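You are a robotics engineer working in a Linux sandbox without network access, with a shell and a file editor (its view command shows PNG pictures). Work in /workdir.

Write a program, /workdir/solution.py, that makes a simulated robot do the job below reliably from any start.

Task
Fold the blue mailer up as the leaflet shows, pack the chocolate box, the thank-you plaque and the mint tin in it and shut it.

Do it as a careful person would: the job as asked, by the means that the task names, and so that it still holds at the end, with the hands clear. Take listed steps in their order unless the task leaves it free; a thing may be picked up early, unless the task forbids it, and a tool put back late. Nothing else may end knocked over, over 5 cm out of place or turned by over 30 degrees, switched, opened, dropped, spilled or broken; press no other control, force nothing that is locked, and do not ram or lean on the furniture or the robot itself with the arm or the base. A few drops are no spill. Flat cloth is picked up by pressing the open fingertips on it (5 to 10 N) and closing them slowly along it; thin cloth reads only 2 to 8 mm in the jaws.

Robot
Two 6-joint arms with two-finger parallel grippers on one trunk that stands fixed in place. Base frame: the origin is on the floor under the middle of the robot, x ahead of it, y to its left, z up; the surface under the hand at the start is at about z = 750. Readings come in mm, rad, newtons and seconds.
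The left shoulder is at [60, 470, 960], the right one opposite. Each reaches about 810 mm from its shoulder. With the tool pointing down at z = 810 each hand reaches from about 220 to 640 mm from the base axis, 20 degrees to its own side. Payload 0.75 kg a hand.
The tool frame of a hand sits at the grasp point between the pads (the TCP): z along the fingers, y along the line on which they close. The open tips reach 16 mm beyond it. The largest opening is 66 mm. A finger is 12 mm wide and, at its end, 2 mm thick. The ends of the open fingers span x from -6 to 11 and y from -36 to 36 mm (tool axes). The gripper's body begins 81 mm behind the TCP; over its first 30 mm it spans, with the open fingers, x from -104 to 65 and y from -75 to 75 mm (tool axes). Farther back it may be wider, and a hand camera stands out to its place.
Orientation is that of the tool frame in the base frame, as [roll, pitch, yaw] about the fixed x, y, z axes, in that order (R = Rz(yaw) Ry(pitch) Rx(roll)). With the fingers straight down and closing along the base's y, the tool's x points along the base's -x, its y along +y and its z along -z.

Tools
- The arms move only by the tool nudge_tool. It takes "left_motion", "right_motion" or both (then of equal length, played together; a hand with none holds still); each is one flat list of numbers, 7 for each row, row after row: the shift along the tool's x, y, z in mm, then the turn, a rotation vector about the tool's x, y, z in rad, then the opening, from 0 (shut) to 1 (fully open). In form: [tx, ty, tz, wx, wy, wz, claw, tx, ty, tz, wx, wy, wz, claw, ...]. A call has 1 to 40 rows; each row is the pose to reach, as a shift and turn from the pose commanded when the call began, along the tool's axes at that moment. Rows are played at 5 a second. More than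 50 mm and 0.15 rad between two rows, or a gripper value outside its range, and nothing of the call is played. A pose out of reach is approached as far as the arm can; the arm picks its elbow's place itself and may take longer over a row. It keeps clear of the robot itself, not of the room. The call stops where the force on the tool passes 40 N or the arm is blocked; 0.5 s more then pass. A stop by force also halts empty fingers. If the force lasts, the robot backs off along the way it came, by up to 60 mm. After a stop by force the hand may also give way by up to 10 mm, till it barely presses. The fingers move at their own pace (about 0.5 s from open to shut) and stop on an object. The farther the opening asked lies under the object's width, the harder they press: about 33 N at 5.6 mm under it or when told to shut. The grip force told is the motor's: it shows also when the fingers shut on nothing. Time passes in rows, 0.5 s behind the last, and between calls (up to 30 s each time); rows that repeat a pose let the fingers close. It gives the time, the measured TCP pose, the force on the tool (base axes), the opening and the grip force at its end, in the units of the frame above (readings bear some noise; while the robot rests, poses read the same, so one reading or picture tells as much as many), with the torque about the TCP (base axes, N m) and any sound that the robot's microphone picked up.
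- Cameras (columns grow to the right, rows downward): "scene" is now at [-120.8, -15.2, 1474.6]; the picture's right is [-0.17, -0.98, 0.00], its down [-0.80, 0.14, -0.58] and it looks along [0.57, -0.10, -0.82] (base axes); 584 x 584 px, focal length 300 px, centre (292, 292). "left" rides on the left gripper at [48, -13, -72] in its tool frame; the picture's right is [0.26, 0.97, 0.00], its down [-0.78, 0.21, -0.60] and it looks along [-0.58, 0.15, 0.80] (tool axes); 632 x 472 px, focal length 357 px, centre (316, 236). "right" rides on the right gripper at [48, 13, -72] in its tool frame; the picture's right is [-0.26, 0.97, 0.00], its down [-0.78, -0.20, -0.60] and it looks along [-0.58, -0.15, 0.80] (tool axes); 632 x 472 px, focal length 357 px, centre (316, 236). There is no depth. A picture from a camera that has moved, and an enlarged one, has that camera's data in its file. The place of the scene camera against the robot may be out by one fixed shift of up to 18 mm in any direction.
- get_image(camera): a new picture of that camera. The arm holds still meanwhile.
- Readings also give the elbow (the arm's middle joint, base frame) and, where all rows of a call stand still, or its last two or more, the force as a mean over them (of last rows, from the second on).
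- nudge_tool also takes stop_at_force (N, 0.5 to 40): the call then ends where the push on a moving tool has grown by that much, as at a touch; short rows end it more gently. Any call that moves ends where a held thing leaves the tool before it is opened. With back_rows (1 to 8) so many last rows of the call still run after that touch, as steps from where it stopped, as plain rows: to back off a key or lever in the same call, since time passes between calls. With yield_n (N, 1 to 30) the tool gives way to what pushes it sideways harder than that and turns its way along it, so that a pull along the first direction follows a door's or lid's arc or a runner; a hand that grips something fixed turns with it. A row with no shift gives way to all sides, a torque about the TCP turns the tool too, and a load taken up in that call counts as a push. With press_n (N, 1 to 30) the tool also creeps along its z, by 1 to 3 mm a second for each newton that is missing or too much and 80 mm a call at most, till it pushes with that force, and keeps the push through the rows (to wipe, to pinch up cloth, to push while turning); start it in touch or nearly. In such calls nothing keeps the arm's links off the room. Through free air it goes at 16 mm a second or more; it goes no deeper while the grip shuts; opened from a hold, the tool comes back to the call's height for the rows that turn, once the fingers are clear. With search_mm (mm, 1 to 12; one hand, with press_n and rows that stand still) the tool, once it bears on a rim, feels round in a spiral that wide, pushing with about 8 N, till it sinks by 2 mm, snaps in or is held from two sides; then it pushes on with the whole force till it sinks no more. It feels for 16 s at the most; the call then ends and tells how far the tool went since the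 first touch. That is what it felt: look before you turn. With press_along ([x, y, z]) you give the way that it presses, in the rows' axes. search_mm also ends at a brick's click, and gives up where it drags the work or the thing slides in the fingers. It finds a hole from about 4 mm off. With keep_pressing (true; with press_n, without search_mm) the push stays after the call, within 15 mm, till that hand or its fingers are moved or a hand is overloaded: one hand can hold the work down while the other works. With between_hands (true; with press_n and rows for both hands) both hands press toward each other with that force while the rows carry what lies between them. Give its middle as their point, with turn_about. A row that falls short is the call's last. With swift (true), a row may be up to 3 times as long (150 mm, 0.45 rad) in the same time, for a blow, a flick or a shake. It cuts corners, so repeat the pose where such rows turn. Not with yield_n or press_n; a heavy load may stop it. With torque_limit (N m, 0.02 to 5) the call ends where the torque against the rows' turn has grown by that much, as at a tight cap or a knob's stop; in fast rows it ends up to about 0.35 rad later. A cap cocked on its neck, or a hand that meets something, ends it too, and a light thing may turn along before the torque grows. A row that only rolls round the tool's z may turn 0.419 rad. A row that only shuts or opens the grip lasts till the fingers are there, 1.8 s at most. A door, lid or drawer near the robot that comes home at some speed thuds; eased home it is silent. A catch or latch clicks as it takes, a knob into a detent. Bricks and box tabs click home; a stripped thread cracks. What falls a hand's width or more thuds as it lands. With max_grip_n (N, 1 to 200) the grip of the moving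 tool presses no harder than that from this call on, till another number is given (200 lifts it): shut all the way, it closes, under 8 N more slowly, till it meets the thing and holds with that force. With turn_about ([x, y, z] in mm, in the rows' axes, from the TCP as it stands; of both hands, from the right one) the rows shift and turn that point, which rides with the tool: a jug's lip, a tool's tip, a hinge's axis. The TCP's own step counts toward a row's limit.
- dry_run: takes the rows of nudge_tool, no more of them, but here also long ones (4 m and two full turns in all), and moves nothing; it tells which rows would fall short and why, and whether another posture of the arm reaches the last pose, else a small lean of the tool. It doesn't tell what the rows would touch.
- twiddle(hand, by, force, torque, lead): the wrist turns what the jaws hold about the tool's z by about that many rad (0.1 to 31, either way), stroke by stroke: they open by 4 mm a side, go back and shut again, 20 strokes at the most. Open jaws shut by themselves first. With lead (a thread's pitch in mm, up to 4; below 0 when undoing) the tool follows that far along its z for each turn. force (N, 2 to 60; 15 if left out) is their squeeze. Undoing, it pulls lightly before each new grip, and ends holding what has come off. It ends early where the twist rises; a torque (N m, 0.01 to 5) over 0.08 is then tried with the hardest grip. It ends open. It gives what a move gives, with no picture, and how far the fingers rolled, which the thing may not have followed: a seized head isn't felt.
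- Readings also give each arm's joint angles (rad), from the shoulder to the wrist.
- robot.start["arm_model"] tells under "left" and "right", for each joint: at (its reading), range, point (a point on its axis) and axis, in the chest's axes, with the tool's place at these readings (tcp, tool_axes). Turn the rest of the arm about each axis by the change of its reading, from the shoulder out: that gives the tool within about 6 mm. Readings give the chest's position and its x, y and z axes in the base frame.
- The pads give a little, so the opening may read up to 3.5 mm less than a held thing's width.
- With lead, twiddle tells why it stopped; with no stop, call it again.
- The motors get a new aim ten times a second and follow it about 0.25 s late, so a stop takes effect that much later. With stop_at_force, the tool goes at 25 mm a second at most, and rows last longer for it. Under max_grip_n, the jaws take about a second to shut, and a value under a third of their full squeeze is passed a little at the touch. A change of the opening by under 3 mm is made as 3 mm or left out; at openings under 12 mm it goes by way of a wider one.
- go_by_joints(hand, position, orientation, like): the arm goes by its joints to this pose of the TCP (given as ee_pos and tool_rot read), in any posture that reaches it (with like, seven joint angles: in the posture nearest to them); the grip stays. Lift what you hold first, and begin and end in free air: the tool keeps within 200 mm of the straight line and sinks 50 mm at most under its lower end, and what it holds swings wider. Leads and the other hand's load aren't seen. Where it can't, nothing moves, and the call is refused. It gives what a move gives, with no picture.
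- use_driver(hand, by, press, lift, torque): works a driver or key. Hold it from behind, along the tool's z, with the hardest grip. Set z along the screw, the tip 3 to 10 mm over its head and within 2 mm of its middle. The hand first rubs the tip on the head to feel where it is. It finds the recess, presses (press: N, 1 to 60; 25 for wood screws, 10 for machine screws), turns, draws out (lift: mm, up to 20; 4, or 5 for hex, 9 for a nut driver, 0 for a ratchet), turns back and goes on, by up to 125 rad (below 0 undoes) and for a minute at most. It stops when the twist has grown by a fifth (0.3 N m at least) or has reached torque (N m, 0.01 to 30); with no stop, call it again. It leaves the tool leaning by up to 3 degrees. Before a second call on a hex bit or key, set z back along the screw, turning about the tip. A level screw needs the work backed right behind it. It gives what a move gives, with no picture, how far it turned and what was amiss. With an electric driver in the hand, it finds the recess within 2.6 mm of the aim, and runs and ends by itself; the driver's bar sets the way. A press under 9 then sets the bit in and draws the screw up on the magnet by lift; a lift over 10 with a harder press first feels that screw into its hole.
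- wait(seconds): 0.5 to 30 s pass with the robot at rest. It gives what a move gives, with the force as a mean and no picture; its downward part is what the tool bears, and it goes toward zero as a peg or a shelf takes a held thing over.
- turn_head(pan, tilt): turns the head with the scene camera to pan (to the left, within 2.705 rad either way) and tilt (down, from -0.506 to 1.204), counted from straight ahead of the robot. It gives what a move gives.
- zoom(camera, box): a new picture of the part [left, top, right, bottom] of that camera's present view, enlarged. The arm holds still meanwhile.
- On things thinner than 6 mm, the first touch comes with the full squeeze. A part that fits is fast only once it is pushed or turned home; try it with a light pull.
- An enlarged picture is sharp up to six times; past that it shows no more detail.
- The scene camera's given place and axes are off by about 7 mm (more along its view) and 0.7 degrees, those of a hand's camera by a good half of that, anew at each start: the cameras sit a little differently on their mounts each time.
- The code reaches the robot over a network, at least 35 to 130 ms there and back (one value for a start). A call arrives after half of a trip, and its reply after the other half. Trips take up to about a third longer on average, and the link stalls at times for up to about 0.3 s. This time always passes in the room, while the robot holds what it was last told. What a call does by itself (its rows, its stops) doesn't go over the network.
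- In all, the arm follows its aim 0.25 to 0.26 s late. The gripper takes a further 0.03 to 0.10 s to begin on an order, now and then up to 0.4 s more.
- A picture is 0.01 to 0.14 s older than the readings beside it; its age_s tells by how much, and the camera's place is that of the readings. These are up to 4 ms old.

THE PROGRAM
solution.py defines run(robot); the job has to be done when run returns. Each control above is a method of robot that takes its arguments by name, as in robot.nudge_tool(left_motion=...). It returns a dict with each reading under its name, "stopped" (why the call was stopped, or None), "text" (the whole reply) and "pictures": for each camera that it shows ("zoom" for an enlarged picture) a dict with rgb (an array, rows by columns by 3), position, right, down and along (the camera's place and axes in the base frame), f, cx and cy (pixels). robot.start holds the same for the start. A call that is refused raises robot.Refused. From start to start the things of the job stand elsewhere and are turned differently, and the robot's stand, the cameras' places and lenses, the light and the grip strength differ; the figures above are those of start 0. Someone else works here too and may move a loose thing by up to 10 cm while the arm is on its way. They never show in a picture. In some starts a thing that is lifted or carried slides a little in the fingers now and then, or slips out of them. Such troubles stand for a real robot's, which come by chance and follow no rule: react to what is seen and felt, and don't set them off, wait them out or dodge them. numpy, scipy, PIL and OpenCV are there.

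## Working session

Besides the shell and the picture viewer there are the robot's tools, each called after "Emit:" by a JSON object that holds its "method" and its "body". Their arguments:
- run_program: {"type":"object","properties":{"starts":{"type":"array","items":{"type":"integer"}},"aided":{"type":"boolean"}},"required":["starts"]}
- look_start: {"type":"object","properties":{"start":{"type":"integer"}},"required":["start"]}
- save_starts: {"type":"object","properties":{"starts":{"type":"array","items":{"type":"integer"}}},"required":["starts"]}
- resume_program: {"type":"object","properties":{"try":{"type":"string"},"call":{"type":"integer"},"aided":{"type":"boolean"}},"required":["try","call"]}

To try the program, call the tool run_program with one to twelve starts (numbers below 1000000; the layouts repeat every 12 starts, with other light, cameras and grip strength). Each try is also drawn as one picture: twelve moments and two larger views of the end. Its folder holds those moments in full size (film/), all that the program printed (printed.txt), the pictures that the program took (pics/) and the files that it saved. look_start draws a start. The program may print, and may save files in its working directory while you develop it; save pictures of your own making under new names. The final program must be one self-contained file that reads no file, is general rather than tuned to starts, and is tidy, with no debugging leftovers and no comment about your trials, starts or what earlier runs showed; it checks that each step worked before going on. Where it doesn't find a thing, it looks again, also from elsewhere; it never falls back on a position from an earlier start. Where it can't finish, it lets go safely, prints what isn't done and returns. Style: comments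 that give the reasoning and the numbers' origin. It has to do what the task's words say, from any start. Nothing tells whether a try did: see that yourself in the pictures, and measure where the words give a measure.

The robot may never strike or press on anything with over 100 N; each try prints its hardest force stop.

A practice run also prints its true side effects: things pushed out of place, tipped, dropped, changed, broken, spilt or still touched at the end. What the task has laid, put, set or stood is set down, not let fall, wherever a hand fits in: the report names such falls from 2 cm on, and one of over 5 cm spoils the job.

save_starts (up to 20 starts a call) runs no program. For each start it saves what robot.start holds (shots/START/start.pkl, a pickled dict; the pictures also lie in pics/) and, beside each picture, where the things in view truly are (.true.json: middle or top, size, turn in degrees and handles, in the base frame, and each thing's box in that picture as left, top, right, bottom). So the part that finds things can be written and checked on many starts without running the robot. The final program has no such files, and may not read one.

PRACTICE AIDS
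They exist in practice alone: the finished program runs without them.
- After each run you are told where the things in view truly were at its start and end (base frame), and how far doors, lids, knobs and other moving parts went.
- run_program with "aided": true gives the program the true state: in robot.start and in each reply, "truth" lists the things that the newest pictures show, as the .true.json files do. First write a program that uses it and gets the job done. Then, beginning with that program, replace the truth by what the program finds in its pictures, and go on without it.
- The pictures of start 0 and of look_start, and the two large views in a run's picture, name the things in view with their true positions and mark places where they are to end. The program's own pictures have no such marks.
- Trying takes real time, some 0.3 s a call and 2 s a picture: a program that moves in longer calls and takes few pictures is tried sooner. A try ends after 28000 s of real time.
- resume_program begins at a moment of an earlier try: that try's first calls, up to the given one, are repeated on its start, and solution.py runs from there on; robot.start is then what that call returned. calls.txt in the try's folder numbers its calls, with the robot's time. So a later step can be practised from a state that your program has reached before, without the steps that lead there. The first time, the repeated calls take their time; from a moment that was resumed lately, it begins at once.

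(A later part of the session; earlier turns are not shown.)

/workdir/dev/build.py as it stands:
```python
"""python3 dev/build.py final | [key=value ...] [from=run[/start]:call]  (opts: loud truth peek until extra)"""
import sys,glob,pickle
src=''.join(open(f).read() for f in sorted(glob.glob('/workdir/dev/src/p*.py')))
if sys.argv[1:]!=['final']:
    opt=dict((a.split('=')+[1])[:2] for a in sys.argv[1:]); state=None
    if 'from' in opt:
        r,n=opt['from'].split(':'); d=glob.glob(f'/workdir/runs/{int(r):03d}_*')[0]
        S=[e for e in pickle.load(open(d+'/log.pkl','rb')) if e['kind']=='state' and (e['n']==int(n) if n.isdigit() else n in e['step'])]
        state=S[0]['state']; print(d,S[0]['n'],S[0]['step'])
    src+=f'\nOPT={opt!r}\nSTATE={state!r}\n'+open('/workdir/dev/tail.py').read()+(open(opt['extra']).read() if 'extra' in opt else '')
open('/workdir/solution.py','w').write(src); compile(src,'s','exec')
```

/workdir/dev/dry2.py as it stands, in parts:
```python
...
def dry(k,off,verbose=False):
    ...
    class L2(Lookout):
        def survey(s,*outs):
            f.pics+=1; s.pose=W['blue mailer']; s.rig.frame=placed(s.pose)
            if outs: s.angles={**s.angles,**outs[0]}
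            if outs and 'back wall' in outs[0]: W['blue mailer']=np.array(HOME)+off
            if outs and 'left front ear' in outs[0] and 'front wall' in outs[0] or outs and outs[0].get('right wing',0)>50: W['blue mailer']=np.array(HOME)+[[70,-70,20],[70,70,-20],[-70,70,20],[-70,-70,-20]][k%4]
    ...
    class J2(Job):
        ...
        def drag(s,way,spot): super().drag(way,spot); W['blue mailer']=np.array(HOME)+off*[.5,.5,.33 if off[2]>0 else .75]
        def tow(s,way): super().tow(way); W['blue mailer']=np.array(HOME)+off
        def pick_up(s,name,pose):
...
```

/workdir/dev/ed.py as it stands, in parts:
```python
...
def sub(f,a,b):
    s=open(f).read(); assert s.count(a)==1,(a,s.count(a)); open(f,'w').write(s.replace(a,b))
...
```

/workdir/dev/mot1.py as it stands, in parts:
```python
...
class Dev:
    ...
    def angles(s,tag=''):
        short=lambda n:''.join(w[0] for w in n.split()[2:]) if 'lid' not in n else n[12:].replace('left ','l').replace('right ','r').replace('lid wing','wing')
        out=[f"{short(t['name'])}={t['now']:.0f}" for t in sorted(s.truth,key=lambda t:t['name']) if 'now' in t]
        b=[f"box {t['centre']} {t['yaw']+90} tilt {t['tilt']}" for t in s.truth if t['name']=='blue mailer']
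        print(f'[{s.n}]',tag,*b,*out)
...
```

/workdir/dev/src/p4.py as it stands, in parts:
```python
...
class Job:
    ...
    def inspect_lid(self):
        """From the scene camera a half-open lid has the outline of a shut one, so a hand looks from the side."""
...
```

```bash
cd /workdir && sed -n 320,482p dev/src/p4.py
```

```text
        """Slides the blank along a way of poses under two fingertips, which grip card better than the table does."""
        def at(arm, pose, z, force=0, rows=None):
            rot, origin = placed(pose)
            tip = origin + rot @ [spot[0], spot[1] * arm.side, z - TABLE]
            return Goal(tip, tool(-50 * arm.side, 12), 0, rows, -force * UP)

        arms, self.rig.frame = self.rig.arms, placed(WORLD)
        for arm in arms:
            arm.finger = 0
            arm.swing(*at(arm, way[0], 90)[:3])
            arm.go(at(arm, way[0], 17))
            arm.learn()
        self.rig.move({arm: [at(arm, way[0], 3, 4, 3)] for arm in arms})
        landed = {arm: arm.miss() for arm in arms}
        self.rig.move({arm: [at(arm, pose, 3, 4, 1) for pose in way] for arm in arms})
        # The soft arms lag; their readings tell by how much.
        ends = {arm: at(arm, way[-1], 3).tip + (landed[arm] - arm.miss()) * [1, 1, 0] for arm in arms}
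        self.rig.move({arm: [Goal(end, rows=4, force=-4 * UP), Goal(end, rows=2), Goal(end + 37 * UP, rows=2),
                             Goal([380, 200 * arm.side, 130])] for arm, end in ends.items()})

    def tow(self, way):
        """Slides the box along a way of poses by its front wall."""
        arm = self.left if way[0][1] > HOME[1] + 30 else self.right
        grip = ry(self.lookout.angles['front wall']) @ [-58, 20 * arm.side, 0] + [-HALF_DEPTH, 0, MID]
        rot = tool(-90 * arm.side, 0)
        self.aside(arm, rot, 40)
        arm.go(Goal(grip + 45 * UP))
        arm.learn()
        arm.go(Goal(grip, rows=3), Goal(grip, opening=0, rows=4), max_grip_n=FULL_GRIP)
        self.rig.frame = placed(way[-1])
        arm.go(Goal(grip, rot, rows=len(way)), Goal(grip, rows=3))
        arm.learn(1)
        arm.go(Goal(grip, rows=3), Goal(grip, opening=40, rows=3), Goal(grip + 50 * UP), Goal([-20, 200 * arm.side, 130]))

    # -- folding

    def pry(self, arm, hinge, outward, length, rot, top, stiffness):
        """Lifts a panel that lies flat: a fingertip pushes on its cut edge and takes it up by friction."""
        beside = np.r_[hinge, 0] + (length + 8) * np.array(outward)
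        arm.go(Goal(beside + 40 * UP, rot(0), JAWS), Goal(beside + 14 * UP, rows=2))
        arm.learn()
        arm.go(Goal(beside, rows=3, force=-2 * UP), arc(hinge, outward, 0, length, 6, -2, 0.4, rows=4))
        arm.go(*[arc(hinge, outward, angle, length, 5.5, 1 + stiffness * crease_force(angle, length), 0.4,
                     rot=rot(angle), rows=1) for angle in (3, 6, 9, 12, 16, *range(20, top + 1, 5))])

    def lift_wing(self):
        """The right wing is the handle by which a finger gets under the lid."""
        left, right, hinge, outward = self.left, self.right, (188, -WING_CREASE), (0, -1, 0)
        length = WING_EDGE - WING_CREASE
        self.bring_home()
        left.finger, right.finger = 0, -1
        left.swing([175, 60, 50], tool(-45, 30), 0)
        right.swing([188, -160, 50], tool(90, 24, 90), JAWS)
        self.press_down(left, (175, 60), 10)
        self.pry(right, hinge, outward, length, lambda angle: None, 40, 0.1)
        self.rig.wait(3)
        right.go(arc(hinge, outward, 37, length + 16, rows=2), Goal([150, -220, 50]))
        left.go(Goal([175, 60, 50]), Goal([-10, 110, 60]))

    def fold_back_wall(self):
        """Lifts lid and back wall together on one finger, pinches the lid, and with it folds the wall far over."""
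        left, right, crease, height = self.left, self.right, np.array([HALF_DEPTH, 0, MID]), LID_CREASE - HALF_DEPTH

        def fork(angle, radius, v, tilt, rows=2, above=0):
            rot = ry(-min(angle, 16 + 0.6 * angle)) @ tool(90, tilt, 90)
            return Goal(crease + ry(-angle) @ [radius, v, above], rot, JAWS, rows,
                        ry(-angle) @ UP * crease_force(angle, radius))

        def on_lid(wall, lid, opening, force, rows=2, under=0):
            tip = crease + ry(-wall) @ [height, -74, 0] + ry(-lid) @ [22, 0, -under]
            return Goal(tip, rx(-25) @ ry(-lid) @ tool(90, 90, 90), opening, rows, force)

        left.finger, right.finger = 0, -1
        left.swing([-43, 35, 45], tool(-35, 38, 90), 0)
        right.go(Goal([150, -175, 35]), fork(0, 92, -150, 55, None, 20), fork(0, 92, -148, 55, 2, 9))
        right.learn(0.7)
        self.press_down(left, (-43, 35), 18)
        right.go(fork(0, 92, -146, 55, 2, 1.5), fork(0, 92, -95, 55, 6, 1.5),
                 *[fork(*place) for place in ((8, 92, -93, 58), (16, 92, -91, 65), (25, 92, -88, 72), (35, 92, -84, 80),
                                              (45, 93, -80, 82), (55, 93, -80, 82), (65, 93, -80, 82))],
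                 *[on_lid(angle, angle, JAWS, ry(-angle) @ UP * 2.5, under=MID) for angle in (80, 92, 105)])
        right.go(on_lid(105, 105, 0, ry(-105) @ UP * 2.5, 5, MID), max_grip_n=FULL_GRIP)
        right.finger = 0
        right.go(on_lid(120, 105, 0, (-2, 0, -3)), on_lid(135, 100, 0, (-1, 0, -5)))
        right.bear(*[on_lid(wall, 96, 0, -down * UP) for wall, down in ((146, 9), (150, 10), (153, 11), (156, 12))])
        self.rig.wait(8)     # the crease sets while it is held
        right.go(*[on_lid(wall, lid, 0, (-ahead, 0, -down)) for wall, lid, ahead, down in
                   ((146, 95, 0, 5), (135, 92, 0, 2), (120, 85, 0.5, 1), (105, 75, 0.5, 0), (88, 60, 0, 0))])
        tip, rot = right.aim()
        right.go(Goal(tip, opening=40, rows=3), Goal(tip - 110 * rot[:, 2]), Goal([100, -230, 130], opening=JAWS))
        left.go(Goal([-43, 35, 50]), Goal([-50, 120, 70]))

    def fold_front_wall(self):
        left, right, hinge, outward = self.left, self.right, (-HALF_DEPTH, 60), (-1, 0, 0)

        def rot(angle):     # leans away from the holding hand as the wall comes over
            return rx(np.interp(angle, [50, 100], [8, 28])) @ tool(0, 12, -90)

        def behind(angle, share=1.0, rows=1):
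            return arc(hinge, outward, angle, 60, 0, share * crease_force(angle, 60), rot=rot(angle), rows=rows,
                       opening=np.interp(angle, [90, 130], [JAWS, 23]))

        left.finger, right.finger = 0, 1
        left.swing([-10, 110, 45], tool(-75, 38, -90), 0)
        right.swing([-120, -130, 90], rot(0), JAWS)
        left.go(Goal([34, 84, 30]))
        self.press_down(left, (33, 84), 19)
        if self.lookout.angles['front wall'] < 15:
            self.pry(right, hinge, outward, -FRONT_EDGE - HALF_DEPTH, rot, 50, 1)
        right.go(arc(hinge, outward, 48, 90, rows=None), arc(hinge, outward, 10, 84, rows=3), behind(10, 0, 2),
                 *[behind(angle, rows=2 if angle < 50 else 1) for angle in (*range(20, 131, 10), 136, 143, 150)])
        self.rig.wait(7)
        right.go(*[behind(angle, max(0, angle - 88) / 70) for angle in range(140, 59, -10)],
                 Goal([-95, 60, 110], opening=JAWS), Goal([-95, -150, 110]), Goal([-20, -200, 130]))
        left.go(Goal([34, 84, 8], rows=3), Goal([34, 84, 33]), Goal([0, 110, 110]), Goal([-20, 200, 130]))

    def fold_ear(self, arm, end):
        """One finger wraps the ear round onto its wall while the other goes behind the wall; then they pinch."""
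        s, rot = arm.side, tool(-90 * arm.side, 67)

        def at(inside, v, opening=0, rows=None, force=(0, 0), z=27):
            return Goal([end * (HALF_DEPTH - inside), s * v, z], rot, opening, rows, [-end * force[0], -s * force[1], 0])

        self.hold_down(self.other(arm), -s * 10)
        if turn_between(arm.aim()[1], rot) > 0.3:
            self.aside(arm, rot, 0, flip=True)
        arm.finger = -end * s
        arm.go(Goal([arm.aim()[0][0], s * 180, 52], rot, 0), at(-55, 180, z=42), at(-55, 165))
        arm.learn()
        arm.go(at(-54, 122), *[at(inside, v, opening, 2, force) for inside, v, opening, force in (
            (-36, 123, 0, (0.5, 0)), (-18, 129, 0, (1, -0.3)), (0, 131, 0, (1, 0)), (16, 126, 20, (1, 0.5)),
            (24, 112, 46, (0.5, 1.5)), (26, 95, 56, (0, 2)), (24, 80, 56, (0, 2)), (18, 70, 40, (0, 2)), (12, 68, 26, (0, 1)))])
        arm.go(at(4, 68, 4.6, 3), max_grip_n=FULL_GRIP)
        self.rig.wait(0.5)
        arm.go(at(30, 70, 53, 3), at(46, 80, JAWS, 2), at(48, 180, JAWS))

    def other(self, arm):
        return self.right if arm is self.left else self.left

    @staticmethod
    def over_side(arm, v, z, tilt, opening=0, force=(0, 0), rows=None):
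        """A goal across the middle of a side wall. With opening None the lower finger stays on the wall's outside."""
        s = arm.side
        if opening is None:
            opening = (100 - v) / np.cos(np.radians(tilt))
        # The turn and the lean keep the gripper's body off the lid and the other hand.
        rot = (rz(s * np.interp(tilt, [20, 60], [0, 12])) @ ry(-np.interp(tilt, [0, 55], [12, 0]))
               @ tool(-90 * s, tilt, -90 * s))
        return Goal([0, s * v, z], rot, opening, rows, [0, -s * force[0], -force[1]])

    def raise_side(self, arm):
        """Pries up the inner wall, stands the whole side up from below, and bends it flat over the ears."""
        s, outward, at = arm.side, (0, arm.side, 0), partial(self.over_side, arm)

        def rot(tilt):
            return tool(-90 * s, tilt, -90 * s)

        self.hold_down(self.other(arm), -s * 52)
        self.aside(arm, rot(20), JAWS)
        arm.finger = s
        arm.swing([0, s * 260, 60], rot(20), JAWS)
        if self.lookout.angles[f'{arm.hand} inner wall'] < 15:
            self.pry(arm, (0, s * 176.7), outward, INNER_EDGE - 176.7, lambda angle: None, 50, 0.1)
```

```bash
cd /workdir && cat dev/src/p3.py
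```

```text
# ---------------------------------------------------------------------------------- moving

# The joints are soft and have friction. Measured in free air and against the table, a joint rests
# lower than told by SAG, trails by LAG the way it last turned, and gives way by STIFFNESS (N m / rad).
SAG = np.radians([0, 0.7, 0.25, 0, 0.15, 0])
LAG = np.radians([0.1, 0.85, 0.47, 0.25, 0.2, 0.15])
STIFFNESS = np.array([50, 265, 227, 14, 45, 10.4])
UP = np.array([0, 0, 1.0])

# Where the working fingertip is to go, in the rig's frame, and the force it is to exert there.
# rot and opening stay as they are if left out; rows sets the pace, a fifth of a second each.
Goal = namedtuple('Goal', 'tip rot opening rows force', defaults=(None, None, None, (0, 0, 0)))


def between(first, last, share):
    return first @ rotmat(share * rotvec(first.T @ last))


def turn_between(first, last):
    return np.linalg.norm(rotvec(first.T @ last))


class Arm:
    """Moves one fingertip to true places, by commanding what the soft, miscalibrated arm needs."""

    def __init__(self, rig, hand):
        self.rig, self.hand, self.side = rig, hand, SIDE[hand]
        self.opening = self.width()
        self.finger = 0         # the one that works: 1 or -1 along the tool's y, or 0 for their middle
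        self.way_back = []      # joint angles and openings since the hand last stood free
        self.restart()

    def restart(self):
        """Goes on from where the arm really is."""
        self.q, self.sent = self.joints(), self.reading()
        self.trail, self.bias, self.force = np.zeros(6), np.zeros(6), np.zeros(3)

    def width(self):
        return self.rig.reply[f'{self.hand}_width']

    def reading(self):
        reply = self.rig.reply
        return (np.array(reply[f'{self.hand}_ee_pos']),
                Rotation.from_euler('xyz', reply[f'{self.hand}_tool_rot']).as_matrix())

    def joints(self):
        """The joint angles as read; the tool's pose gives them more finely than their own readings."""
        coarse = np.delete(self.rig.reply[f'{self.hand}_joint angles'], 2) * JOINT_SIGN[self.hand]
        return inverse(self.hand, *self.reading(), coarse)

    def tip_in_tool(self, opening):
        return FINGERTIP + [0, self.finger * opening / 2, 0]

    def tip_at(self, q):
        offsets, shift, _ = self.rig.calibration.arm(self.hand)
        (tcp, rot), (axes, origin) = forward(self.hand, q + offsets), self.rig.frame
        return (tcp + shift + rot @ self.tip_in_tool(self.opening) - origin) @ axes, axes.T @ rot

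    def aim(self):
        """Where the fingertip is meant to be, and the tool's axes."""
        return self.tip_at(self.q)

    def miss(self):
        """How far the fingertip is from there."""
        return self.tip_at(self.joints())[0] - self.aim()[0]

    def balls(self):
        offsets, shift, _ = self.rig.calibration.arm(self.hand)
        return [(middle + shift, radius) for middle, radius in arm_balls(self.hand, self.joints() + offsets, self.width())]

    def joints_for(self, tip, rot, opening, near=None, flip=False):
        offsets, shift, _ = self.rig.calibration.arm(self.hand)
        axes, origin = self.rig.frame
        tcp = origin + axes @ (tip - rot @ self.tip_in_tool(opening)) - shift
        q = inverse(self.hand, tcp, axes @ rot, None if near is None else near + offsets)
        q = (wrap(flipped(q), 2 * np.pi) if flip else q) - offsets
        if np.any(q < JOINT_MIN + 0.02) or np.any(q > JOINT_MAX - 0.02):
            raise Trouble(f'the {self.hand} arm would pass a joint limit')
        return q

    def plan(self, goals):
        """Joint angles, opening and force for each row of a way along straight lines."""
        (tip, rot), opening, force, q, steps = self.aim(), self.opening, self.force, self.q, []
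        for goal in goals:
            to_tip, to_force = np.array(goal.tip, float), np.array(goal.force, float)
            to_rot = rot if goal.rot is None else goal.rot
            to_opening = opening if goal.opening is None else goal.opening
            rows = goal.rows or int(max(np.linalg.norm(to_tip - tip) / 30, turn_between(rot, to_rot) / 0.11)) + 1
            for share in np.arange(1, rows + 1) / rows:
                width = opening + share * (to_opening - opening)
                q = self.joints_for(tip + share * (to_tip - tip), between(rot, to_rot, share), width, q)
                steps.append((q, width, force + share * (to_force - force)))
            tip, rot, opening, force = to_tip, to_rot, to_opening, to_force
        return steps

    def command(self, q, opening, force):
        """The pose to send so that the joints come to q and the fingertip exerts the force."""
        self.trail = np.clip(self.trail + (q - self.q) / np.radians(0.15), -1, 1)
        self.q, self.opening, self.force = q, opening, force
        tcp, rot, axes, points = chain(self.hand, q)
        torque = np.cross(axes, tcp + rot @ self.tip_in_tool(opening) - points) @ (self.rig.frame[0] @ force) / 1000
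        return (*forward(self.hand, q - SAG + LAG * self.trail + self.bias + torque / STIFFNESS), opening)

    def go(self, *goals, **options):
        self.rig.move({self: goals}, **options)

    def bear(self, *goals):
        """Goes through goals that press ever harder, while the reading, friction and all, stays well off the 40 N stop."""
        for goal in goals:
            self.go(goal)
            if np.linalg.norm(self.rig.reply[f'{self.hand}_contact_force']) > 25:
                break

    def learn(self, gain=0.8):
        """Makes up for the error that is left in free air. The first joint's is half friction."""
        self.bias = self.bias + gain * np.array([0.5, 1, 1, 1, 1, 1]) * (self.q - self.joints())

    def swing(self, tip, rot, opening, flip=False):
        """Goes to a new posture through free air, turning all joints evenly; flip bends the wrist upward."""
        goal = self.joints_for(np.array(tip, float), rot, opening, flip=flip)
        self.bias = np.zeros(6)
        if self.q[4] * goal[4] < 0:     # rows cannot lead the wrist through its straight posture
            straight = self.q + (goal - self.q) * self.q[4] / (self.q[4] - goal[4])
            bend = np.array([0, 0, 0, 0, 0.2 * np.sign(self.q[4]), 0])
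            self._turn_joints(straight + bend, opening)
            self.hop(straight - bend)
        self._turn_joints(goal, opening)
        self.free()

    def _turn_joints(self, goal, opening):
        # A joint moves the fingers by up to 700 mm a radian; this keeps a row under about 40 mm.
        rows = int(np.linalg.norm((goal - self.q) * [17, 17, 14, 8, 8, 8])) + 1
        self.rig.play({self: [(q, opening, np.zeros(3)) for q in np.linspace(self.q, goal, rows + 1)[1:]]})

    def hop(self, q):
        """A short move by joints, after which the commanded pose is known exactly."""
        tcp, rot = forward(self.hand, q)
        self.rig.call('go_by_joints', hand=self.hand, position=tcp.tolist(),
                      orientation=Rotation.from_matrix(rot).as_euler('xyz').tolist(),
                      like=np.insert(q * JOINT_SIGN[self.hand], 2, 0).tolist())
        self.trail = np.clip(self.trail + (q - self.q) / np.radians(0.15), -1, 1)
        self.q, self.sent = q, (tcp, rot)

    def free(self):
        """Notes that the hand stands free here."""
        self.way_back = [(self.q, self.opening)]

    def back_off(self):
        """Returns along the way it came to where it last stood free."""
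        steps = [(q, opening, np.zeros(3)) for q, opening in self.way_back[::-1]]
        if len(steps) > 1:
            self.rig.play({self: steps}, max_grip_n=200)
        self.free()


class Rig:
    """The robot, with its newest readings and the frame in which goals are given."""

    def __init__(self, robot):
        self.robot, self.reply, self.heard = robot, robot.start, ''
        self.calibration, self.frame = Calibration(), placed((0, 0, 0))
        self.arms = [Arm(self, hand) for hand in HANDS]

    def call(self, control, **arguments):
        try:
            reply = getattr(self.robot, control)(**arguments)
        except self.robot.Refused as refusal:
            raise Trouble(f'{control} was refused: {refusal}') from None
        if 'left_ee_pos' in reply:
            self.reply = reply
        self.heard += ''.join(line for line in reply['text'].splitlines() if line.startswith('heard'))
        return reply

    def wait(self, seconds):
        self.call('wait', seconds=seconds)

    def move(self, ways, **options):
        """Plays a list of goals for each arm in ways, together."""
        self.play({arm: arm.plan(goals) for arm, goals in ways.items()}, **options)

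    def play(self, plans, **options):
        count = max(map(len, plans.values()))
        plans = {arm: plan + plan[-1:] * (count - len(plan)) for arm, plan in plans.items()}
        held = {arm: (*arm.sent, arm.opening) for arm in self.arms}
        poses = {arm: [held[arm]] + [arm.command(*step) for step in plans[arm]] for arm in plans}
        # A row may be 50 mm and 0.15 rad long at most; longer ones are split for both hands alike.
        rows = []
        for k in range(count):
            pairs = {arm: poses[arm][k:k + 2] for arm in plans}
            parts = 1 + int(max(max(np.linalg.norm(b[0] - a[0]) / 48, turn_between(a[1], b[1]) / 0.145)
                                for a, b in pairs.values()))
            rows += [(k, {arm: (a[0] + share * (b[0] - a[0]), between(a[1], b[1], share), a[2] + share * (b[2] - a[2]))
                          for arm, (a, b) in pairs.items()}) for share in np.arange(1, parts + 1) / parts]
        while rows:
            stop = self._send([row for _, row in rows[:40]], options)
            reached = re.search(r'row (\d+)', stop or '')
            played = min(int(reached[1]) - 1 if reached else 40, len(rows))
            if stop:     # every stop makes the present pose the commanded one, for both hands
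                for arm in self.arms:
                    arm.sent = arm.reading()
            if stop and 'held thing left' not in stop:
                for arm, plan in plans.items():
                    arm.way_back += [step[:2] for step in plan[:max(0, rows[min(played, len(rows) - 1)][0] - 2)]]
                for arm in self.arms:
                    arm.restart()
                raise Trouble(stop)
            # Card that slides out between the fingers is reported as lost, but that is meant to happen.
            rows = [(k, {**held, **row} if stop else row) for k, row in rows[played:]]
        for arm, plan in plans.items():
            arm.way_back += [step[:2] for step in plan]

    def _send(self, rows, options):
        motions = {f'{arm.hand}_motion': [float(number) for tcp, rot, opening in (row[arm] for row in rows)
                                          for number in (*(tcp - arm.sent[0]) @ arm.sent[1], *rotvec(arm.sent[1].T @ rot),
                                                         np.clip(opening / JAWS, 0, 1))] for arm in rows[0]}
        stop = self.call('nudge_tool', **motions, **options)['stopped']
        for arm, (tcp, rot, _) in rows[-1].items():
            arm.sent = tcp, rot
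        return stop
```

```bash
cd /workdir && sed -n 300,321p dev/src/p4.py && cat dev/ed.py && cat dev/L.py
```

```text
    def bring_home(self):
        """Brings the mailer to where the arms reach it, and leaves it measured."""
        self.let_go()
        for _ in range(TRIES):
            self.lookout.survey()
            pose, angles = self.lookout.pose, self.lookout.angles
            distance, turn = apart(pose, HOME)
            # The flat blank takes the longest reaches; later there is more slack, most for a turn to the left.
            if (distance < 8 and turn < 3) if angles['back wall'] < 20 else (distance < 16 and -4 < pose[2] < 9):
                return
            goal = (*HOME[:2], pose[2] - np.clip(pose[2], -40, 40))
            way = np.linspace(pose, goal, int(distance / 8 + turn / 3) + 3)
            if angles['front wall'] > 70:
                self.tow(way)
            else:
                self.drag(way, (85, 120) if pose[0] < 330 and angles['back wall'] < 10 else (0, 130))
        raise Trouble('the mailer does not follow the fingers')

    def drag(self, way, spot):
        """Slides the blank along a way of poses under two fingertips, which grip card better than the table does."""
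        def at(arm, pose, z, force=0, rows=None):
p1,p2,p3,p4=(f'/workdir/dev/src/p{k}.py' for k in (1,2,3,4))
def sub(f,a,b):
    s=open(f).read(); assert s.count(a)==1,(a,s.count(a)); open(f,'w').write(s.replace(a,b))
def cut(f,a,z,b):
    """replace from a up to (not including) z"""
    s=open(f).read(); assert s.count(a)==1,(a,s.count(a)); i=s.index(a); j=s.index(z,i+1); open(f,'w').write(s[:i]+b+s[j:])
import pickle,json,time,glob,sys,os
for f in sorted(glob.glob('/workdir/dev/src/p*.py')): exec(compile(open(f).read(),f,'exec'))
np.set_printoptions(suppress=True,linewidth=200)
def qread(r,h):
    return inverse(h,np.array(r[h+'_ee_pos']),Rotation.from_euler('xyz',r[h+'_tool_rot']).as_matrix(),np.delete(r[h+'_joint angles'],2)*JOINT_SIGN[h])
def draw(view,pose,angles,out=None,reach=2,**k):
    im=np.clip(255*(view.rgb/255)**0.7,0,255).astype(np.uint8).copy(); F=panel_frames(pose,angles)
    for n,(R,t) in F.items():
        q=view.project(np.c_[PANELS[n].outline,np.zeros(len(PANELS[n].outline))]@R.T+t); cv2.polylines(im,[np.round(np.clip(q-0.5,-3000,3000)*8).astype(np.int32)],True,(255,255,255),1,cv2.LINE_AA,3) if k.get('wire') else None
    e=Edges(view,F,reach*view.pixels_per_mm(placed(pose)[1]))
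    for p in e.seen: cv2.circle(im,tuple(np.round(p-0.5).astype(int)),1,(0,255,0),-1)
    if out: cv2.imwrite(out,im[...,::-1])
    return im
def log(r,start=None):
    return pickle.load(open(glob.glob(f'/workdir/runs/{int(r):03d}_*')[0]+'/log.pkl','rb'))
def tips(r,a,b):
    """wanted and read fingertip for calls a..b"""
    L=log(r); C=Calibration(); C.values=[e for e in L if e['kind']=='survey'][-1]['values']; last={}
    for e in L:
        if 'arms' in e and a<=e['n']<=b and e['kind'] in('nudge_tool','wait'):
            for h,(q,w,fing,F) in e['arms'].items():
                if h in last and np.allclose(last[h],q) and e['kind']!='wait': continue
                last[h]=q; off,sh,_=C.arm(h); A,o=e['frame']
                def T(q): P,R=forward(h,q+off); return (P+sh+R@(FINGERTIP+[0,fing*w/2,0])-o)@A,A.T@R
                (p,R),(p2,R2)=T(q),T(qread(e['r'],h))
                if p[2]<200: print(e['n'],h[0],p.round(),'miss',(p2-p).round(1),np.degrees(rotvec(R2@R.T)).round(1),'F',F.round(),'w',round(w),e['r'][h+'_width'])
def pic(e):
    p=dict(list(e['pics'].values())[0]); p['rgb']=cv2.imdecode(p['rgb'],1); return p
def sview(L,s,n=None):
    C=Calibration(); C.values=s['values']
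    e=[e for e in L if e.get('pics') and e['n']==(n or s['n']) and e['kind']=='zoom'][0]
    v=View(pic(e)); v.eye,v.axes=C.camera('scene',v); v.cover(s['balls']); return v
def show(r,*ns,wire=1):
    L=log(r); ims=[]
    for n in ns:
        s=[s for s in L if s['kind']=='survey' and s['n']>=n][0]; v=sview(L,s,n)
        ims.append(draw(v,s['pose'],s['angles'],None,wire=wire)[...,::-1])
    cv2.imwrite('/tmp/m.png',np.hstack(ims))
```

```bash
cd /workdir && cat dev/src/p1.py
```

```text
"""Folds a roll-end mailer from its flat blank, packs three things in it and shuts it.

The arms' readings are degrees off and the folds need millimetres, so the program first calibrates
both arms and all cameras on the blank's known outline. After that the scene camera measures the
mailer's place and fold angles before and after every step, and a step that has not taken is redone.

Lengths are in mm, forces in N; angles are in degrees, except joint angles (rad).
"""
import re
from collections import defaultdict, namedtuple
from contextlib import suppress
from functools import partial

import cv2
import numpy as np
from scipy import ndimage
from scipy.spatial.transform import Rotation


class Trouble(Exception):
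    """A step cannot go on as planned."""


# ---------------------------------------------------------------------------------- geometry

def rx(deg):
    c, s = np.cos(np.radians(deg)), np.sin(np.radians(deg))
    return np.array([[1, 0, 0], [0, c, -s], [0, s, c]])


def ry(deg):
    c, s = np.cos(np.radians(deg)), np.sin(np.radians(deg))
    return np.array([[c, 0, s], [0, 1, 0], [-s, 0, c]])


def rz(deg):
    c, s = np.cos(np.radians(deg)), np.sin(np.radians(deg))
    return np.array([[c, -s, 0], [s, c, 0], [0, 0, 1]])


def rotvec(matrix):
    return Rotation.from_matrix(matrix).as_rotvec()


def rotmat(vector):
    return cv2.Rodrigues(np.array(vector, float))[0]


def unit(v):
    return np.asarray(v, float) / np.linalg.norm(v, axis=-1, keepdims=True)


def wrap(deg, period=360):
    return (deg + period / 2) % period - period / 2


def grid(*axes):
    """All combinations of the axes' values, one to a row."""
    return np.stack(np.meshgrid(*axes, indexing='ij'), -1).reshape(-1, len(axes))


TABLE = 750.0
DECK_X, DECK_Z = 168.0, 833.0     # front top edge of the robot's own deck, which overhangs the table


def placed(pose):
    """Rotation and origin of a frame that lies on the table at pose = (x, y, yaw)."""
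    return rz(pose[2]), np.array([pose[0], pose[1], TABLE])


# ---------------------------------------------------------------------------------- the arms

HANDS = ('left', 'right')
SIDE = {'left': 1, 'right': -1}
OTHER = {'left': 'right', 'right': 'left'}

# Links and joint ranges from robot.start["arm_model"]. Both arms are built alike; the left one
# only counts three of its joints the other way round.
UPPER_ARM, FOREARM, WRIST_TO_TCP = np.array([59.55, 0, 300.0]), 300.0, 199.7
JOINT_MIN = np.array([-3.054, -1.815, 0.035, -3.054, -1.832, -3.054])
JOINT_MAX = np.array([3.054, 1.221, 3.106, 3.054, 2.199, 3.054])
JOINT_SIGN = {'left': np.array([-1, 1, 1, -1, 1, -1]), 'right': np.ones(6)}
FLANGE = np.array([[0, 0, 1.0], [0, 1, 0], [-1, 0, 0]])
DOWN = np.diag([-1.0, 1, -1])
JAWS = 66.0
# The fingers in the tool frame, measured in the hand cameras' pictures: the end of the shut pair, and
# three edges near the end of an open one. A finger's outer flank slopes by 22 degrees.
FINGERTIP = np.array([2.8, 0, 15.4])
FINGER_EDGES = (((-0.1, 32.4, 15.4), (5.7, 32.4, 15.4)),
                ((-2.7, 32.6, 13.5), (-6.0, 33.4, 3.3)),
                ((8.1, 35.0, 13.5), (10.2, 39.2, 3.3)))


def shoulder(hand):
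    return np.array([60.0, 470.0 * SIDE[hand], 960.0])


def chain(hand, q):
    """TCP, tool axes, joint axes and a point on each joint axis."""
    a = np.degrees(q)
    top, turn = shoulder(hand), rz(a[0])
    upper = turn @ ry(a[1])
    elbow = top + upper @ UPPER_ARM
    fore = upper @ ry(a[2] - 90)
    wrist = elbow + fore[:, 0] * FOREARM
    rolled = fore @ rx(a[3])
    end = rolled @ ry(a[4]) @ rx(a[5])
    axes = np.array([[0, 0, 1.0], turn[:, 1], turn[:, 1], fore[:, 0], rolled[:, 1], end[:, 0]])
    return wrist + end[:, 0] * WRIST_TO_TCP, end @ FLANGE, axes, np.array([top, top, elbow, wrist, wrist, wrist])


def forward(hand, q):
    return chain(hand, q)[:2]


def flipped(q):
    """The other wrist posture that gives the same tool pose."""
    return q + [0, 0, 0, np.pi, -2 * q[4], np.pi]


def inverse(hand, tcp, rot, near=None):
    """Elbow-up joint angles: the wrist posture nearest to near, else the one bent downward."""
    wrist = tcp - rot[:, 2] * WRIST_TO_TCP - shoulder(hand)
    span, upper = np.linalg.norm(wrist), np.linalg.norm(UPPER_ARM)
    if not 30 < span < upper + FOREARM - 0.01:
        raise Trouble(f'the {hand} arm cannot reach that far')
    crank = np.arctan2(UPPER_ARM[0], UPPER_ARM[2])
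    q1 = np.arctan2(wrist[1], wrist[0])
    q2 = (np.arctan2(np.hypot(*wrist[:2]), wrist[2]) - crank
          - np.arccos((upper**2 + span**2 - FOREARM**2) / (2 * upper * span)))
    q3 = np.pi + crank - np.arccos((upper**2 + FOREARM**2 - span**2) / (2 * upper * FOREARM))
    m = (rz(np.degrees(q1)) @ ry(np.degrees(q2 + q3) - 90)).T @ rot @ FLANGE.T
    q = np.array([q1, q2, q3, np.arctan2(m[1, 0], -m[2, 0]), np.arccos(np.clip(m[0, 0], -1, 1)),
                  np.arctan2(m[0, 1], m[0, 2])])
    if near is None:
        return q
    return min((near + wrap(k - near, 2 * np.pi) for k in (q, flipped(q))), key=lambda k: np.abs(k - near).sum())


def arm_balls(hand, q, opening):
    """Balls (middle, radius) that together hold the arm, to tell what it hides."""
    tcp, rot, _, (top, _, elbow, wrist, _, _) = chain(hand, q)
    balls = [((0, s * (opening / 2 + y), z), r) for s in (1, -1) for y, z, r in ((0, 8, 11), (6, -12, 19), (12, -42, 28))]
    balls += [((0, y, -82), 34) for y in (-55, 0, 55)] + [((0, 0, z), 52) for z in (-130, -170, -210)]
    balls += [((50, 0, -82), 28), ((-40, 0, -118), 30), ((-85, 0, -114), 40)]
    links = np.r_[np.linspace(wrist, elbow, 7), np.linspace(elbow, top, 7)]
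    return [(tcp + rot @ middle, r) for middle, r in balls] + [(middle, 52) for middle in links]


def tool(azimuth, tilt, roll=0):
    """Fingers that lean by tilt from straight down, toward azimuth.

    At roll 0 the jaws close level and the hand camera is underneath; at 180 it is on top.
    """
    return rz(azimuth) @ ry(-tilt) @ DOWN @ rz(roll)


# ---------------------------------------------------------------------------------- the mailer
# Its frame: origin on the table under the middle of the base, u toward the lid, v to the left.
# All sizes are measured on the flat blank; the creases lie in the card's middle plane.

CARD = 2.8
MID = CARD / 2
HALF_DEPTH, HALF_WIDTH = 56.5, 98.1     # from the middle of the base to its creases
FRONT_EDGE, LID_CREASE, TUCK_CREASE = -130.5, 131.4, 238.5
WING_CREASE, WING_EDGE = 87.2, 152.0
INNER_EDGE = 251.5                      # free edge of an inner wall, between its tabs


class Panel:
    """A flat convex piece of the blank that turns up about hinge (two points, in the turn's sense)."""

    def __init__(self, parent, hinge, outline, cut):
        self.parent, self.outline = parent, np.array(outline, float)
        self.hinge = np.array([*hinge[0], 0.0])
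        self.axis = unit(np.array([*hinge[1], 0.0]) - self.hinge)
        ends = np.roll(self.outline, -1, axis=0)
        self.normals = unit((ends - self.outline)[:, ::-1] * [1, -1])
        self.normals *= np.sign(((self.outline - self.outline.mean(0)) * self.normals).sum(1))[:, None]
        self.reach = (self.outline * self.normals).sum(1)
        # Points every 4 mm along the rim; cut has a "c" for each side that is a cut, not a crease.
        rim = [(*(a + unit(b - a) * along), 0, *normal, 0, kind == 'c')
               for a, b, normal, kind in zip(self.outline, ends, self.normals, cut)
               for length in [np.linalg.norm(b - a)] if length > 6
               for along in np.linspace(2.5, length - 2.5, int(length / 4))]
        rim = np.array([p for p in rim if not is_notch_or_tab(*p[:2])], float)
        self.rim, self.outward, self.cut = rim[:, :3], rim[:, 3:6], rim[:, 6] > 0

    def outside(self, points):
        """How far points of the panel's plane lie outside it; below zero inside."""
        return (points[:, :2] @ self.normals.T - self.reach).max(1)


def is_notch_or_tab(u, v):
    return (u < FRONT_EDGE + 1 and abs(v) < 14) or (abs(v) > INNER_EDGE - 1 and 16 < abs(u) < 43)


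def make_panels():
    def strip(near, far, half):
        return [(near, half), (far, half), (far, -half), (near, -half)]

    def across(u):
        return (u, 0), (u, -np.sign(u))

    tuck = [(TUCK_CREASE, 82), (284, 82), (295, 79), (304, 70.5), (307, 59)]
    panels = {
        'base': Panel(None, across(1), strip(-HALF_DEPTH, HALF_DEPTH, HALF_WIDTH), '----'),
        'front wall': Panel('base', across(-HALF_DEPTH), strip(-HALF_DEPTH, FRONT_EDGE, 94.9), '-c--'),
        'back wall': Panel('base', across(HALF_DEPTH), strip(HALF_DEPTH, LID_CREASE, 94.9), '----'),
        'lid': Panel('back wall', across(LID_CREASE), strip(LID_CREASE, TUCK_CREASE, WING_CREASE), '----'),
        'tuck flap': Panel('lid', across(TUCK_CREASE), tuck + [(u, -v) for u, v in tuck[::-1]], 'c' * 9 + '-')}
    ear = [(59.3, 94.9), (59.3, 143), (63, 146.5), (113.5, 146.5), (127, 121), (128.5, 94.9)]
    wing = [(132, WING_CREASE), (134, 100), (137.5, 111), (146, 124), (160, 138), (178.5, WING_EDGE),
            (209.5, WING_EDGE), (231.5, WING_CREASE)]

    def band(near, far, half_near, half_far):
        return [(half_near, near), (half_far, far), (-half_far, far), (-half_near, near)]

    for hand, s in SIDE.items():
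        for name, parent, outline, cut in (
                ('back ear', 'back wall', ear, 'ccccc-'),
                ('front ear', 'front wall', [(-u, v) for u, v in ear], 'ccccc-'),
                ('wing', 'lid', wing, 'ccccccc-'),
                ('outer wall', 'base', band(HALF_WIDTH, 173.3, 57.5, 57.5), 'c-c-'),
                ('wall top', hand + ' outer wall', band(173.3, 180.1, 53.5, 53.5), 'c-c-'),
                ('inner wall', hand + ' wall top', band(180.1, INNER_EDGE, 53.5, 50.7), 'ccc-')):
            crease = s * outline[0][1]
            panels[f'{hand} {name}'] = Panel(parent, ((0, crease), (s, crease)), np.array(outline) * [1, s], cut)
    return panels


PANELS = make_panels()


def panel_frames(pose, angles):
    """Rotation and origin that carry each panel from the flat blank to where it is folded."""
    rot, origin = placed(pose)
    frames = {None: (rot, origin + [0, 0, MID])}
    for name, panel in PANELS.items():
        rot, origin = frames[panel.parent]
        turn = rotmat(np.radians(angles.get(name, 0)) * panel.axis)
        frames[name] = rot @ turn, origin + rot @ (panel.hinge - turn @ panel.hinge)
    del frames[None]
    return frames


# The things to pack, in the order of the stack: length, width and height.
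THINGS = {'chocolate box': (110, 50, 17), 'thank-you plaque': (90, 52, 16), 'mint tin': (70, 45, 16)}
# Their colours against the table's grey, as log(red / green) and log(green / blue).
TINTS = {'chocolate box': (1.2, 0.0), 'thank-you plaque': (0.39, 0.48), 'mint tin': (-0.62, 0.35)}
```

```bash
cd /workdir && python3 - <<'E'
exec(open('dev/ed.py').read())
sub('/workdir/dev/dry2.py',"        def tow(s,way):","""        def inspect_lid(s):
            try: super().inspect_lid()
            except AttributeError: pass
            s.lookout.angles['lid']=90
        def tow(s,way):""")
sub('/workdir/dev/dry2.py',"if outs: s.angles={**s.angles,**outs[0]}","if outs: s.angles={**s.angles,**outs[-1 if outs[0]=={'lid':-13} else 0]}")
E
python3 dev/dry2.py 3 0 0 0 | tail -8; python3 dev/dry2.py
```

```text
Traceback (most recent call last):
  File "/workdir/dev/dry2.py", line 88, in <module>
    if len(sys.argv)>1: dry(int(sys.argv[1]),np.array([float(x) for x in sys.argv[2:5]]),True)
                        ~~~^^^^^^^^^^^^^^^^^^^^^^^^^^^^^^^^^^^^^^^^^^^^^^^^^^^^^^^^^^^^^^^^^^^
  File "/workdir/dev/dry2.py", line 83, in dry
    und=job.run(); Arm.swing=sw
  File "/workdir/dev/src/p4.py", line 179, in run
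    while steps and self.insist(steps[0]):
                    ~~~~~~~~~~~^^^^^^^^^^
  File "/workdir/dev/dry2.py", line 65, in insist
    def insist(s,step): cur['step']=step.name; return super().insist(step)
                                                      ~~~~~~~~~~~~~~^^^^^^
  File "/workdir/dev/src/p4.py", line 191, in insist
    self.attempt(step.name, step.check)
    ~~~~~~~~~~~~^^^^^^^^^^^^^^^^^^^^^^^
  File "/workdir/dev/src/p4.py", line 196, in attempt
    action()
    ~~~~~~^^
  File "/workdir/dev/dry2.py", line 68, in inspect_lid
    try: super().inspect_lid()
         ~~~~~~~~~~~~~~~~~~~^^
  File "/workdir/dev/src/p4.py", line 752, in inspect_lid
    view.eye, view.axes = self.rig.calibration.camera(arm.hand, view, arm.joints())
                          ~~~~~~~~~~~~~~~~~~~~~~~~~~~^^^^^^^^^^^^^^^^^^^^^^^^^^^^^^
  File "/workdir/dev/src/p2.py", line 310, in camera
    (tcp, rot), (eye, axes) = forward(name, q + offsets), self.mounts[name]
                ^^^^^^^^^^^
TypeError: cannot unpack non-iterable int object
Traceback (most recent call last):
  File "/workdir/dev/dry2.py", line 90, in <module>
    for k in range(12): a=np.radians(k*60+k//6*30); dry(k,np.array([15.8*np.cos(a),15.8*np.sin(a),8.9 if k<6 else -3.9]).round(1))
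                                                    ~~~^^^^^^^^^^^^^^^^^^^^^^^^^^^^^^^^^^^^^^^^^^^^^^^^^^^^^^^^^^^^^^^^^^^^^^^^^^^
  File "/workdir/dev/dry2.py", line 83, in dry
    und=job.run(); Arm.swing=sw
  File "/workdir/dev/src/p4.py", line 179, in run
    while steps and self.insist(steps[0]):
                    ~~~~~~~~~~~^^^^^^^^^^
  File "/workdir/dev/dry2.py", line 65, in insist
    def insist(s,step): cur['step']=step.name; return super().insist(step)
                                                      ~~~~~~~~~~~~~~^^^^^^
  File "/workdir/dev/src/p4.py", line 191, in insist
    self.attempt(step.name, step.check)
    ~~~~~~~~~~~~^^^^^^^^^^^^^^^^^^^^^^^
  File "/workdir/dev/src/p4.py", line 196, in attempt
    action()
    ~~~~~~^^
  File "/workdir/dev/dry2.py", line 68, in inspect_lid
    try: super().inspect_lid()
         ~~~~~~~~~~~~~~~~~~~^^
  File "/workdir/dev/src/p4.py", line 752, in inspect_lid
    view.eye, view.axes = self.rig.calibration.camera(arm.hand, view, arm.joints())
                          ~~~~~~~~~~~~~~~~~~~~~~~~~~~^^^^^^^^^^^^^^^^^^^^^^^^^^^^^^
  File "/workdir/dev/src/p2.py", line 310, in camera
    (tcp, rot), (eye, axes) = forward(name, q + offsets), self.mounts[name]
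                ^^^^^^^^^^^
TypeError: cannot unpack non-iterable int object
```

```bash
cd /workdir && sed -i 's/except AttributeError: pass/except (AttributeError,TypeError): pass/' dev/dry2.py
python3 dev/dry2.py 3 0 0 0 | tail -8; python3 dev/dry2.py; python3 dev/build.py from=62:398
```

```text
fold in the tuck flap              dq 7 span 510 limit 21 hands 103 deck 173 ymax 430 swing 25
fold in the left wing              dq 6 span 479 limit 18 hands 87 deck 234 ymax 442 swing 40
fold in the right wing             dq 7 span 545 limit 15 hands 89 deck 133 ymax 482 swing 39
pack the chocolate box             dq 10 span 586 limit 11 hands 59 deck 44 ymax 586 swing 0
pack the thank-you plaque          dq 9 span 570 limit 17 hands 340 deck 76 ymax 586 swing 68
pack the mint tin                  dq 9 span 570 limit 18 hands 340 deck 125 ymax 587 swing 99
lower the lid                      dq 6 span 519 limit 36 hands 449 deck 139 ymax 500 swing 83
shut the lid                       dq 8 span 549 limit 7 hands 47 deck 123 ymax 519 swing 37
0 [15.8  0.   8.9] undone [] 350 calls 3386.0 rows 104 pics
1 [ 7.9 13.7  8.9] undone [] 350 calls 3390.0 rows 104 pics
2 [-7.9 13.7  8.9] undone [] 351 calls 3348.0 rows 104 pics
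3 [-15.8   0.    8.9] undone [] 350 calls 3373.0 rows 104 pics
4 [ -7.9 -13.7   8.9] undone [] 350 calls 3365.0 rows 104 pics
5 [  7.9 -13.7   8.9] undone [] 349 calls 3371.0 rows 104 pics
6 [13.7  7.9 -3.9] undone [] 349 calls 3372.0 rows 104 pics
7 [ 0.  15.8 -3.9] undone [] 350 calls 3363.0 rows 104 pics
8 [-13.7   7.9  -3.9] undone [] 351 calls 3360.0 rows 104 pics
9 [-13.7  -7.9  -3.9] undone [] 349 calls 3360.0 rows 104 pics
10 [ -0.  -15.8  -3.9] undone [] 350 calls 3372.0 rows 104 pics
11 [13.7 -7.9 -3.9] undone [] 348 calls 3343.0 rows 104 pics
/workdir/runs/062_start3 398 lower the lid
```

Emit:
{"method": "resume_program", "body": {"try": "062_start3", "call": 398, "aided": true}}

```text
start 3: the program ran to its end; ended at 984 s after 38 calls; force stops 0; side effects: none; picture: runs/069_start3/film.png
truly, at the start (base frame, mm): blue mailer middle [313.0, -18.0, 751.0], turned -123.0 degrees; chocolate box middle [460.0, 370.0, 758.0], turned -89.0 degrees; blue mailer inside top [316.0, -20.0, 753.0], turned -123.0 degrees; thank-you plaque middle [322.0, -264.0, 758.0], turned -87.0 degrees; mint tin middle [516.0, -340.0, 758.0], turned -76.0 degrees; blue mailer left outer wall middle [387.0, 96.0, 751.0], turned to -0.0 degrees (shut 90.0, open 0.0); blue mailer left front ear middle [300.0, 133.0, 751.0], turned to -0.0 degrees (shut 90.0, open 0.0); blue mailer left wall top middle [409.0, 130.0, 751.0], turned to 0.0 degrees (shut 90.0, open 0.0); blue mailer left inner wall middle [431.0, 164.0, 751.0], turned to 0.0 degrees (shut 90.0, open 0.0); blue mailer front wall middle [234.0, 33.0, 751.0], turned to -0.0 degrees (shut 90.0, open 0.0); blue mailer left back ear middle [456.0, 33.0, 751.0], turned to 0.0 degrees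 (shut 90.0, open 0.0); blue mailer back wall middle [392.0, -69.0, 751.0], turned to -0.0 degrees (shut 90.0, open 0.0); blue mailer left lid wing middle [531.0, -23.0, 751.0], turned to 0.0 degrees (shut 90.0, open 0.0); blue mailer right back ear middle [325.0, -169.0, 751.0], turned to 0.0 degrees (shut 90.0, open 0.0); blue mailer lid middle [469.0, -119.0, 751.0], turned to -0.0 degrees (shut 90.0, open 0.0); blue mailer right outer wall middle [239.0, -132.0, 751.0], turned to -0.0 degrees (shut 90.0, open 0.0)
truly, at the end (base frame, mm): blue mailer middle [403.0, -15.0, 751.0], turned -80.0 degrees; blue mailer right wall top middle [420.0, -109.0, 827.0], turned to 78.5 degrees (shut 90.0, open 0.0); blue mailer right front ear middle [388.0, -114.0, 788.0], turned to 89.5 degrees (shut 90.0, open 0.0); blue mailer left wall top middle [387.0, 79.0, 827.0], turned to 87.9 degrees (shut 90.0, open 0.0); blue mailer right outer wall middle [420.0, -112.0, 789.0], turned to 89.7 degrees (shut 90.0, open 0.0); blue mailer right inner wall middle [419.0, -105.0, 791.0], turned to 100.8 degrees (shut 90.0, open 0.0); blue mailer right lid wing middle [420.0, -96.0, 797.0], turned to 98.8 degrees (shut 90.0, open 0.0); blue mailer left outer wall middle [386.0, 82.0, 789.0], turned to 89.6 degrees (shut 90.0, open 0.0); blue mailer left front ear middle [355.0, 73.0, 788.0], turned to 89.5 degrees (shut 90.0, open 0.0); blue mailer left inner wall middle [387.0, 75.0, 790.0], turned to 91.5 degrees (shut 90.0, open 0.0); blue mailer left lid wing middle [390.0, 71.0, 796.0], turned to 89.5 degrees (shut 90.0, open 0.0); mailer leaflet middle [695.0, 345.0, 883.0], turned -79.0 degrees
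truly, parts that move: blue mailer left outer wall turns from 90 (shut) to 0 (open) degrees: -0 at the start, -0 to 89.7 on the way, 89.6 at the end; blue mailer left front ear turns from 90 (shut) to 0 (open) degrees: -0 at the start, -0 to 89.5 on the way, 89.5 at the end; blue mailer left wall top turns from 90 (shut) to 0 (open) degrees: 0 at the start, 0 to 88.7 on the way, 87.9 at the end; blue mailer left inner wall turns from 90 (shut) to 0 (open) degrees: 0 at the start, 0 to 91.5 on the way, 91.5 at the end; blue mailer front wall turns from 90 (shut) to 0 (open) degrees: -0 at the start, -0 to 88.2 on the way, 88.2 at the end; blue mailer left back ear turns from 90 (shut) to 0 (open) degrees: 0 at the start, 0 to 0 on the way, 0 at the end; blue mailer back wall turns from 90 (shut) to 0 (open) degrees: -0 at the start, -0 to 91 on the way, 91 at the end; blue mailer left lid wing turns from 90 (shut) to 0 (open) degrees: 0 at the start, 0 to 89.5 on the way, 89.5 at the end
The mailer is folded, packed and shut.
```

```bash
cd /workdir && cat runs/069_start3/dev.txt; ls runs/069_start3 runs/069_start3/film | head -40
```

```text
398 LOWER THE LID t=878
401   at [396.6 -16.1   5.1] err [-1.   0.5 -0.2] 3 looks
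409   at [395.8 -17.8   4.8] err [-0.7 -0.8 -0.2] lid=5/-2 
409 SHUT THE LID t=902
410   at [395.7 -17.7   4.8] err [-0.8 -0.8 -0.2] 
430   at [400.6 -10.1  10. ] err [-1.   2.5 -0.2] lid=45/91 tf=90 
432   side view 0 90 true rw=99 riw=101 rbe=90 rwt=78 liw=92 lfe=90 row=90 lwt=88 low=90 lid=91 lbe=90 lw=90 fw=88 bw=91 rfe=90 tf=62
runs/069_start3:
calls.txt
dev.txt
film
film.png
log.pkl
pics
printed.txt
solution.py

runs/069_start3/film:
00_872s.png
01_872s.png
02_879s.png
03_879s.png
04_879s.png
05_925s.png
06_925s.png
07_975s.png
08_975s.png
09_975s.png
10_984s.png
11_984s.png
```

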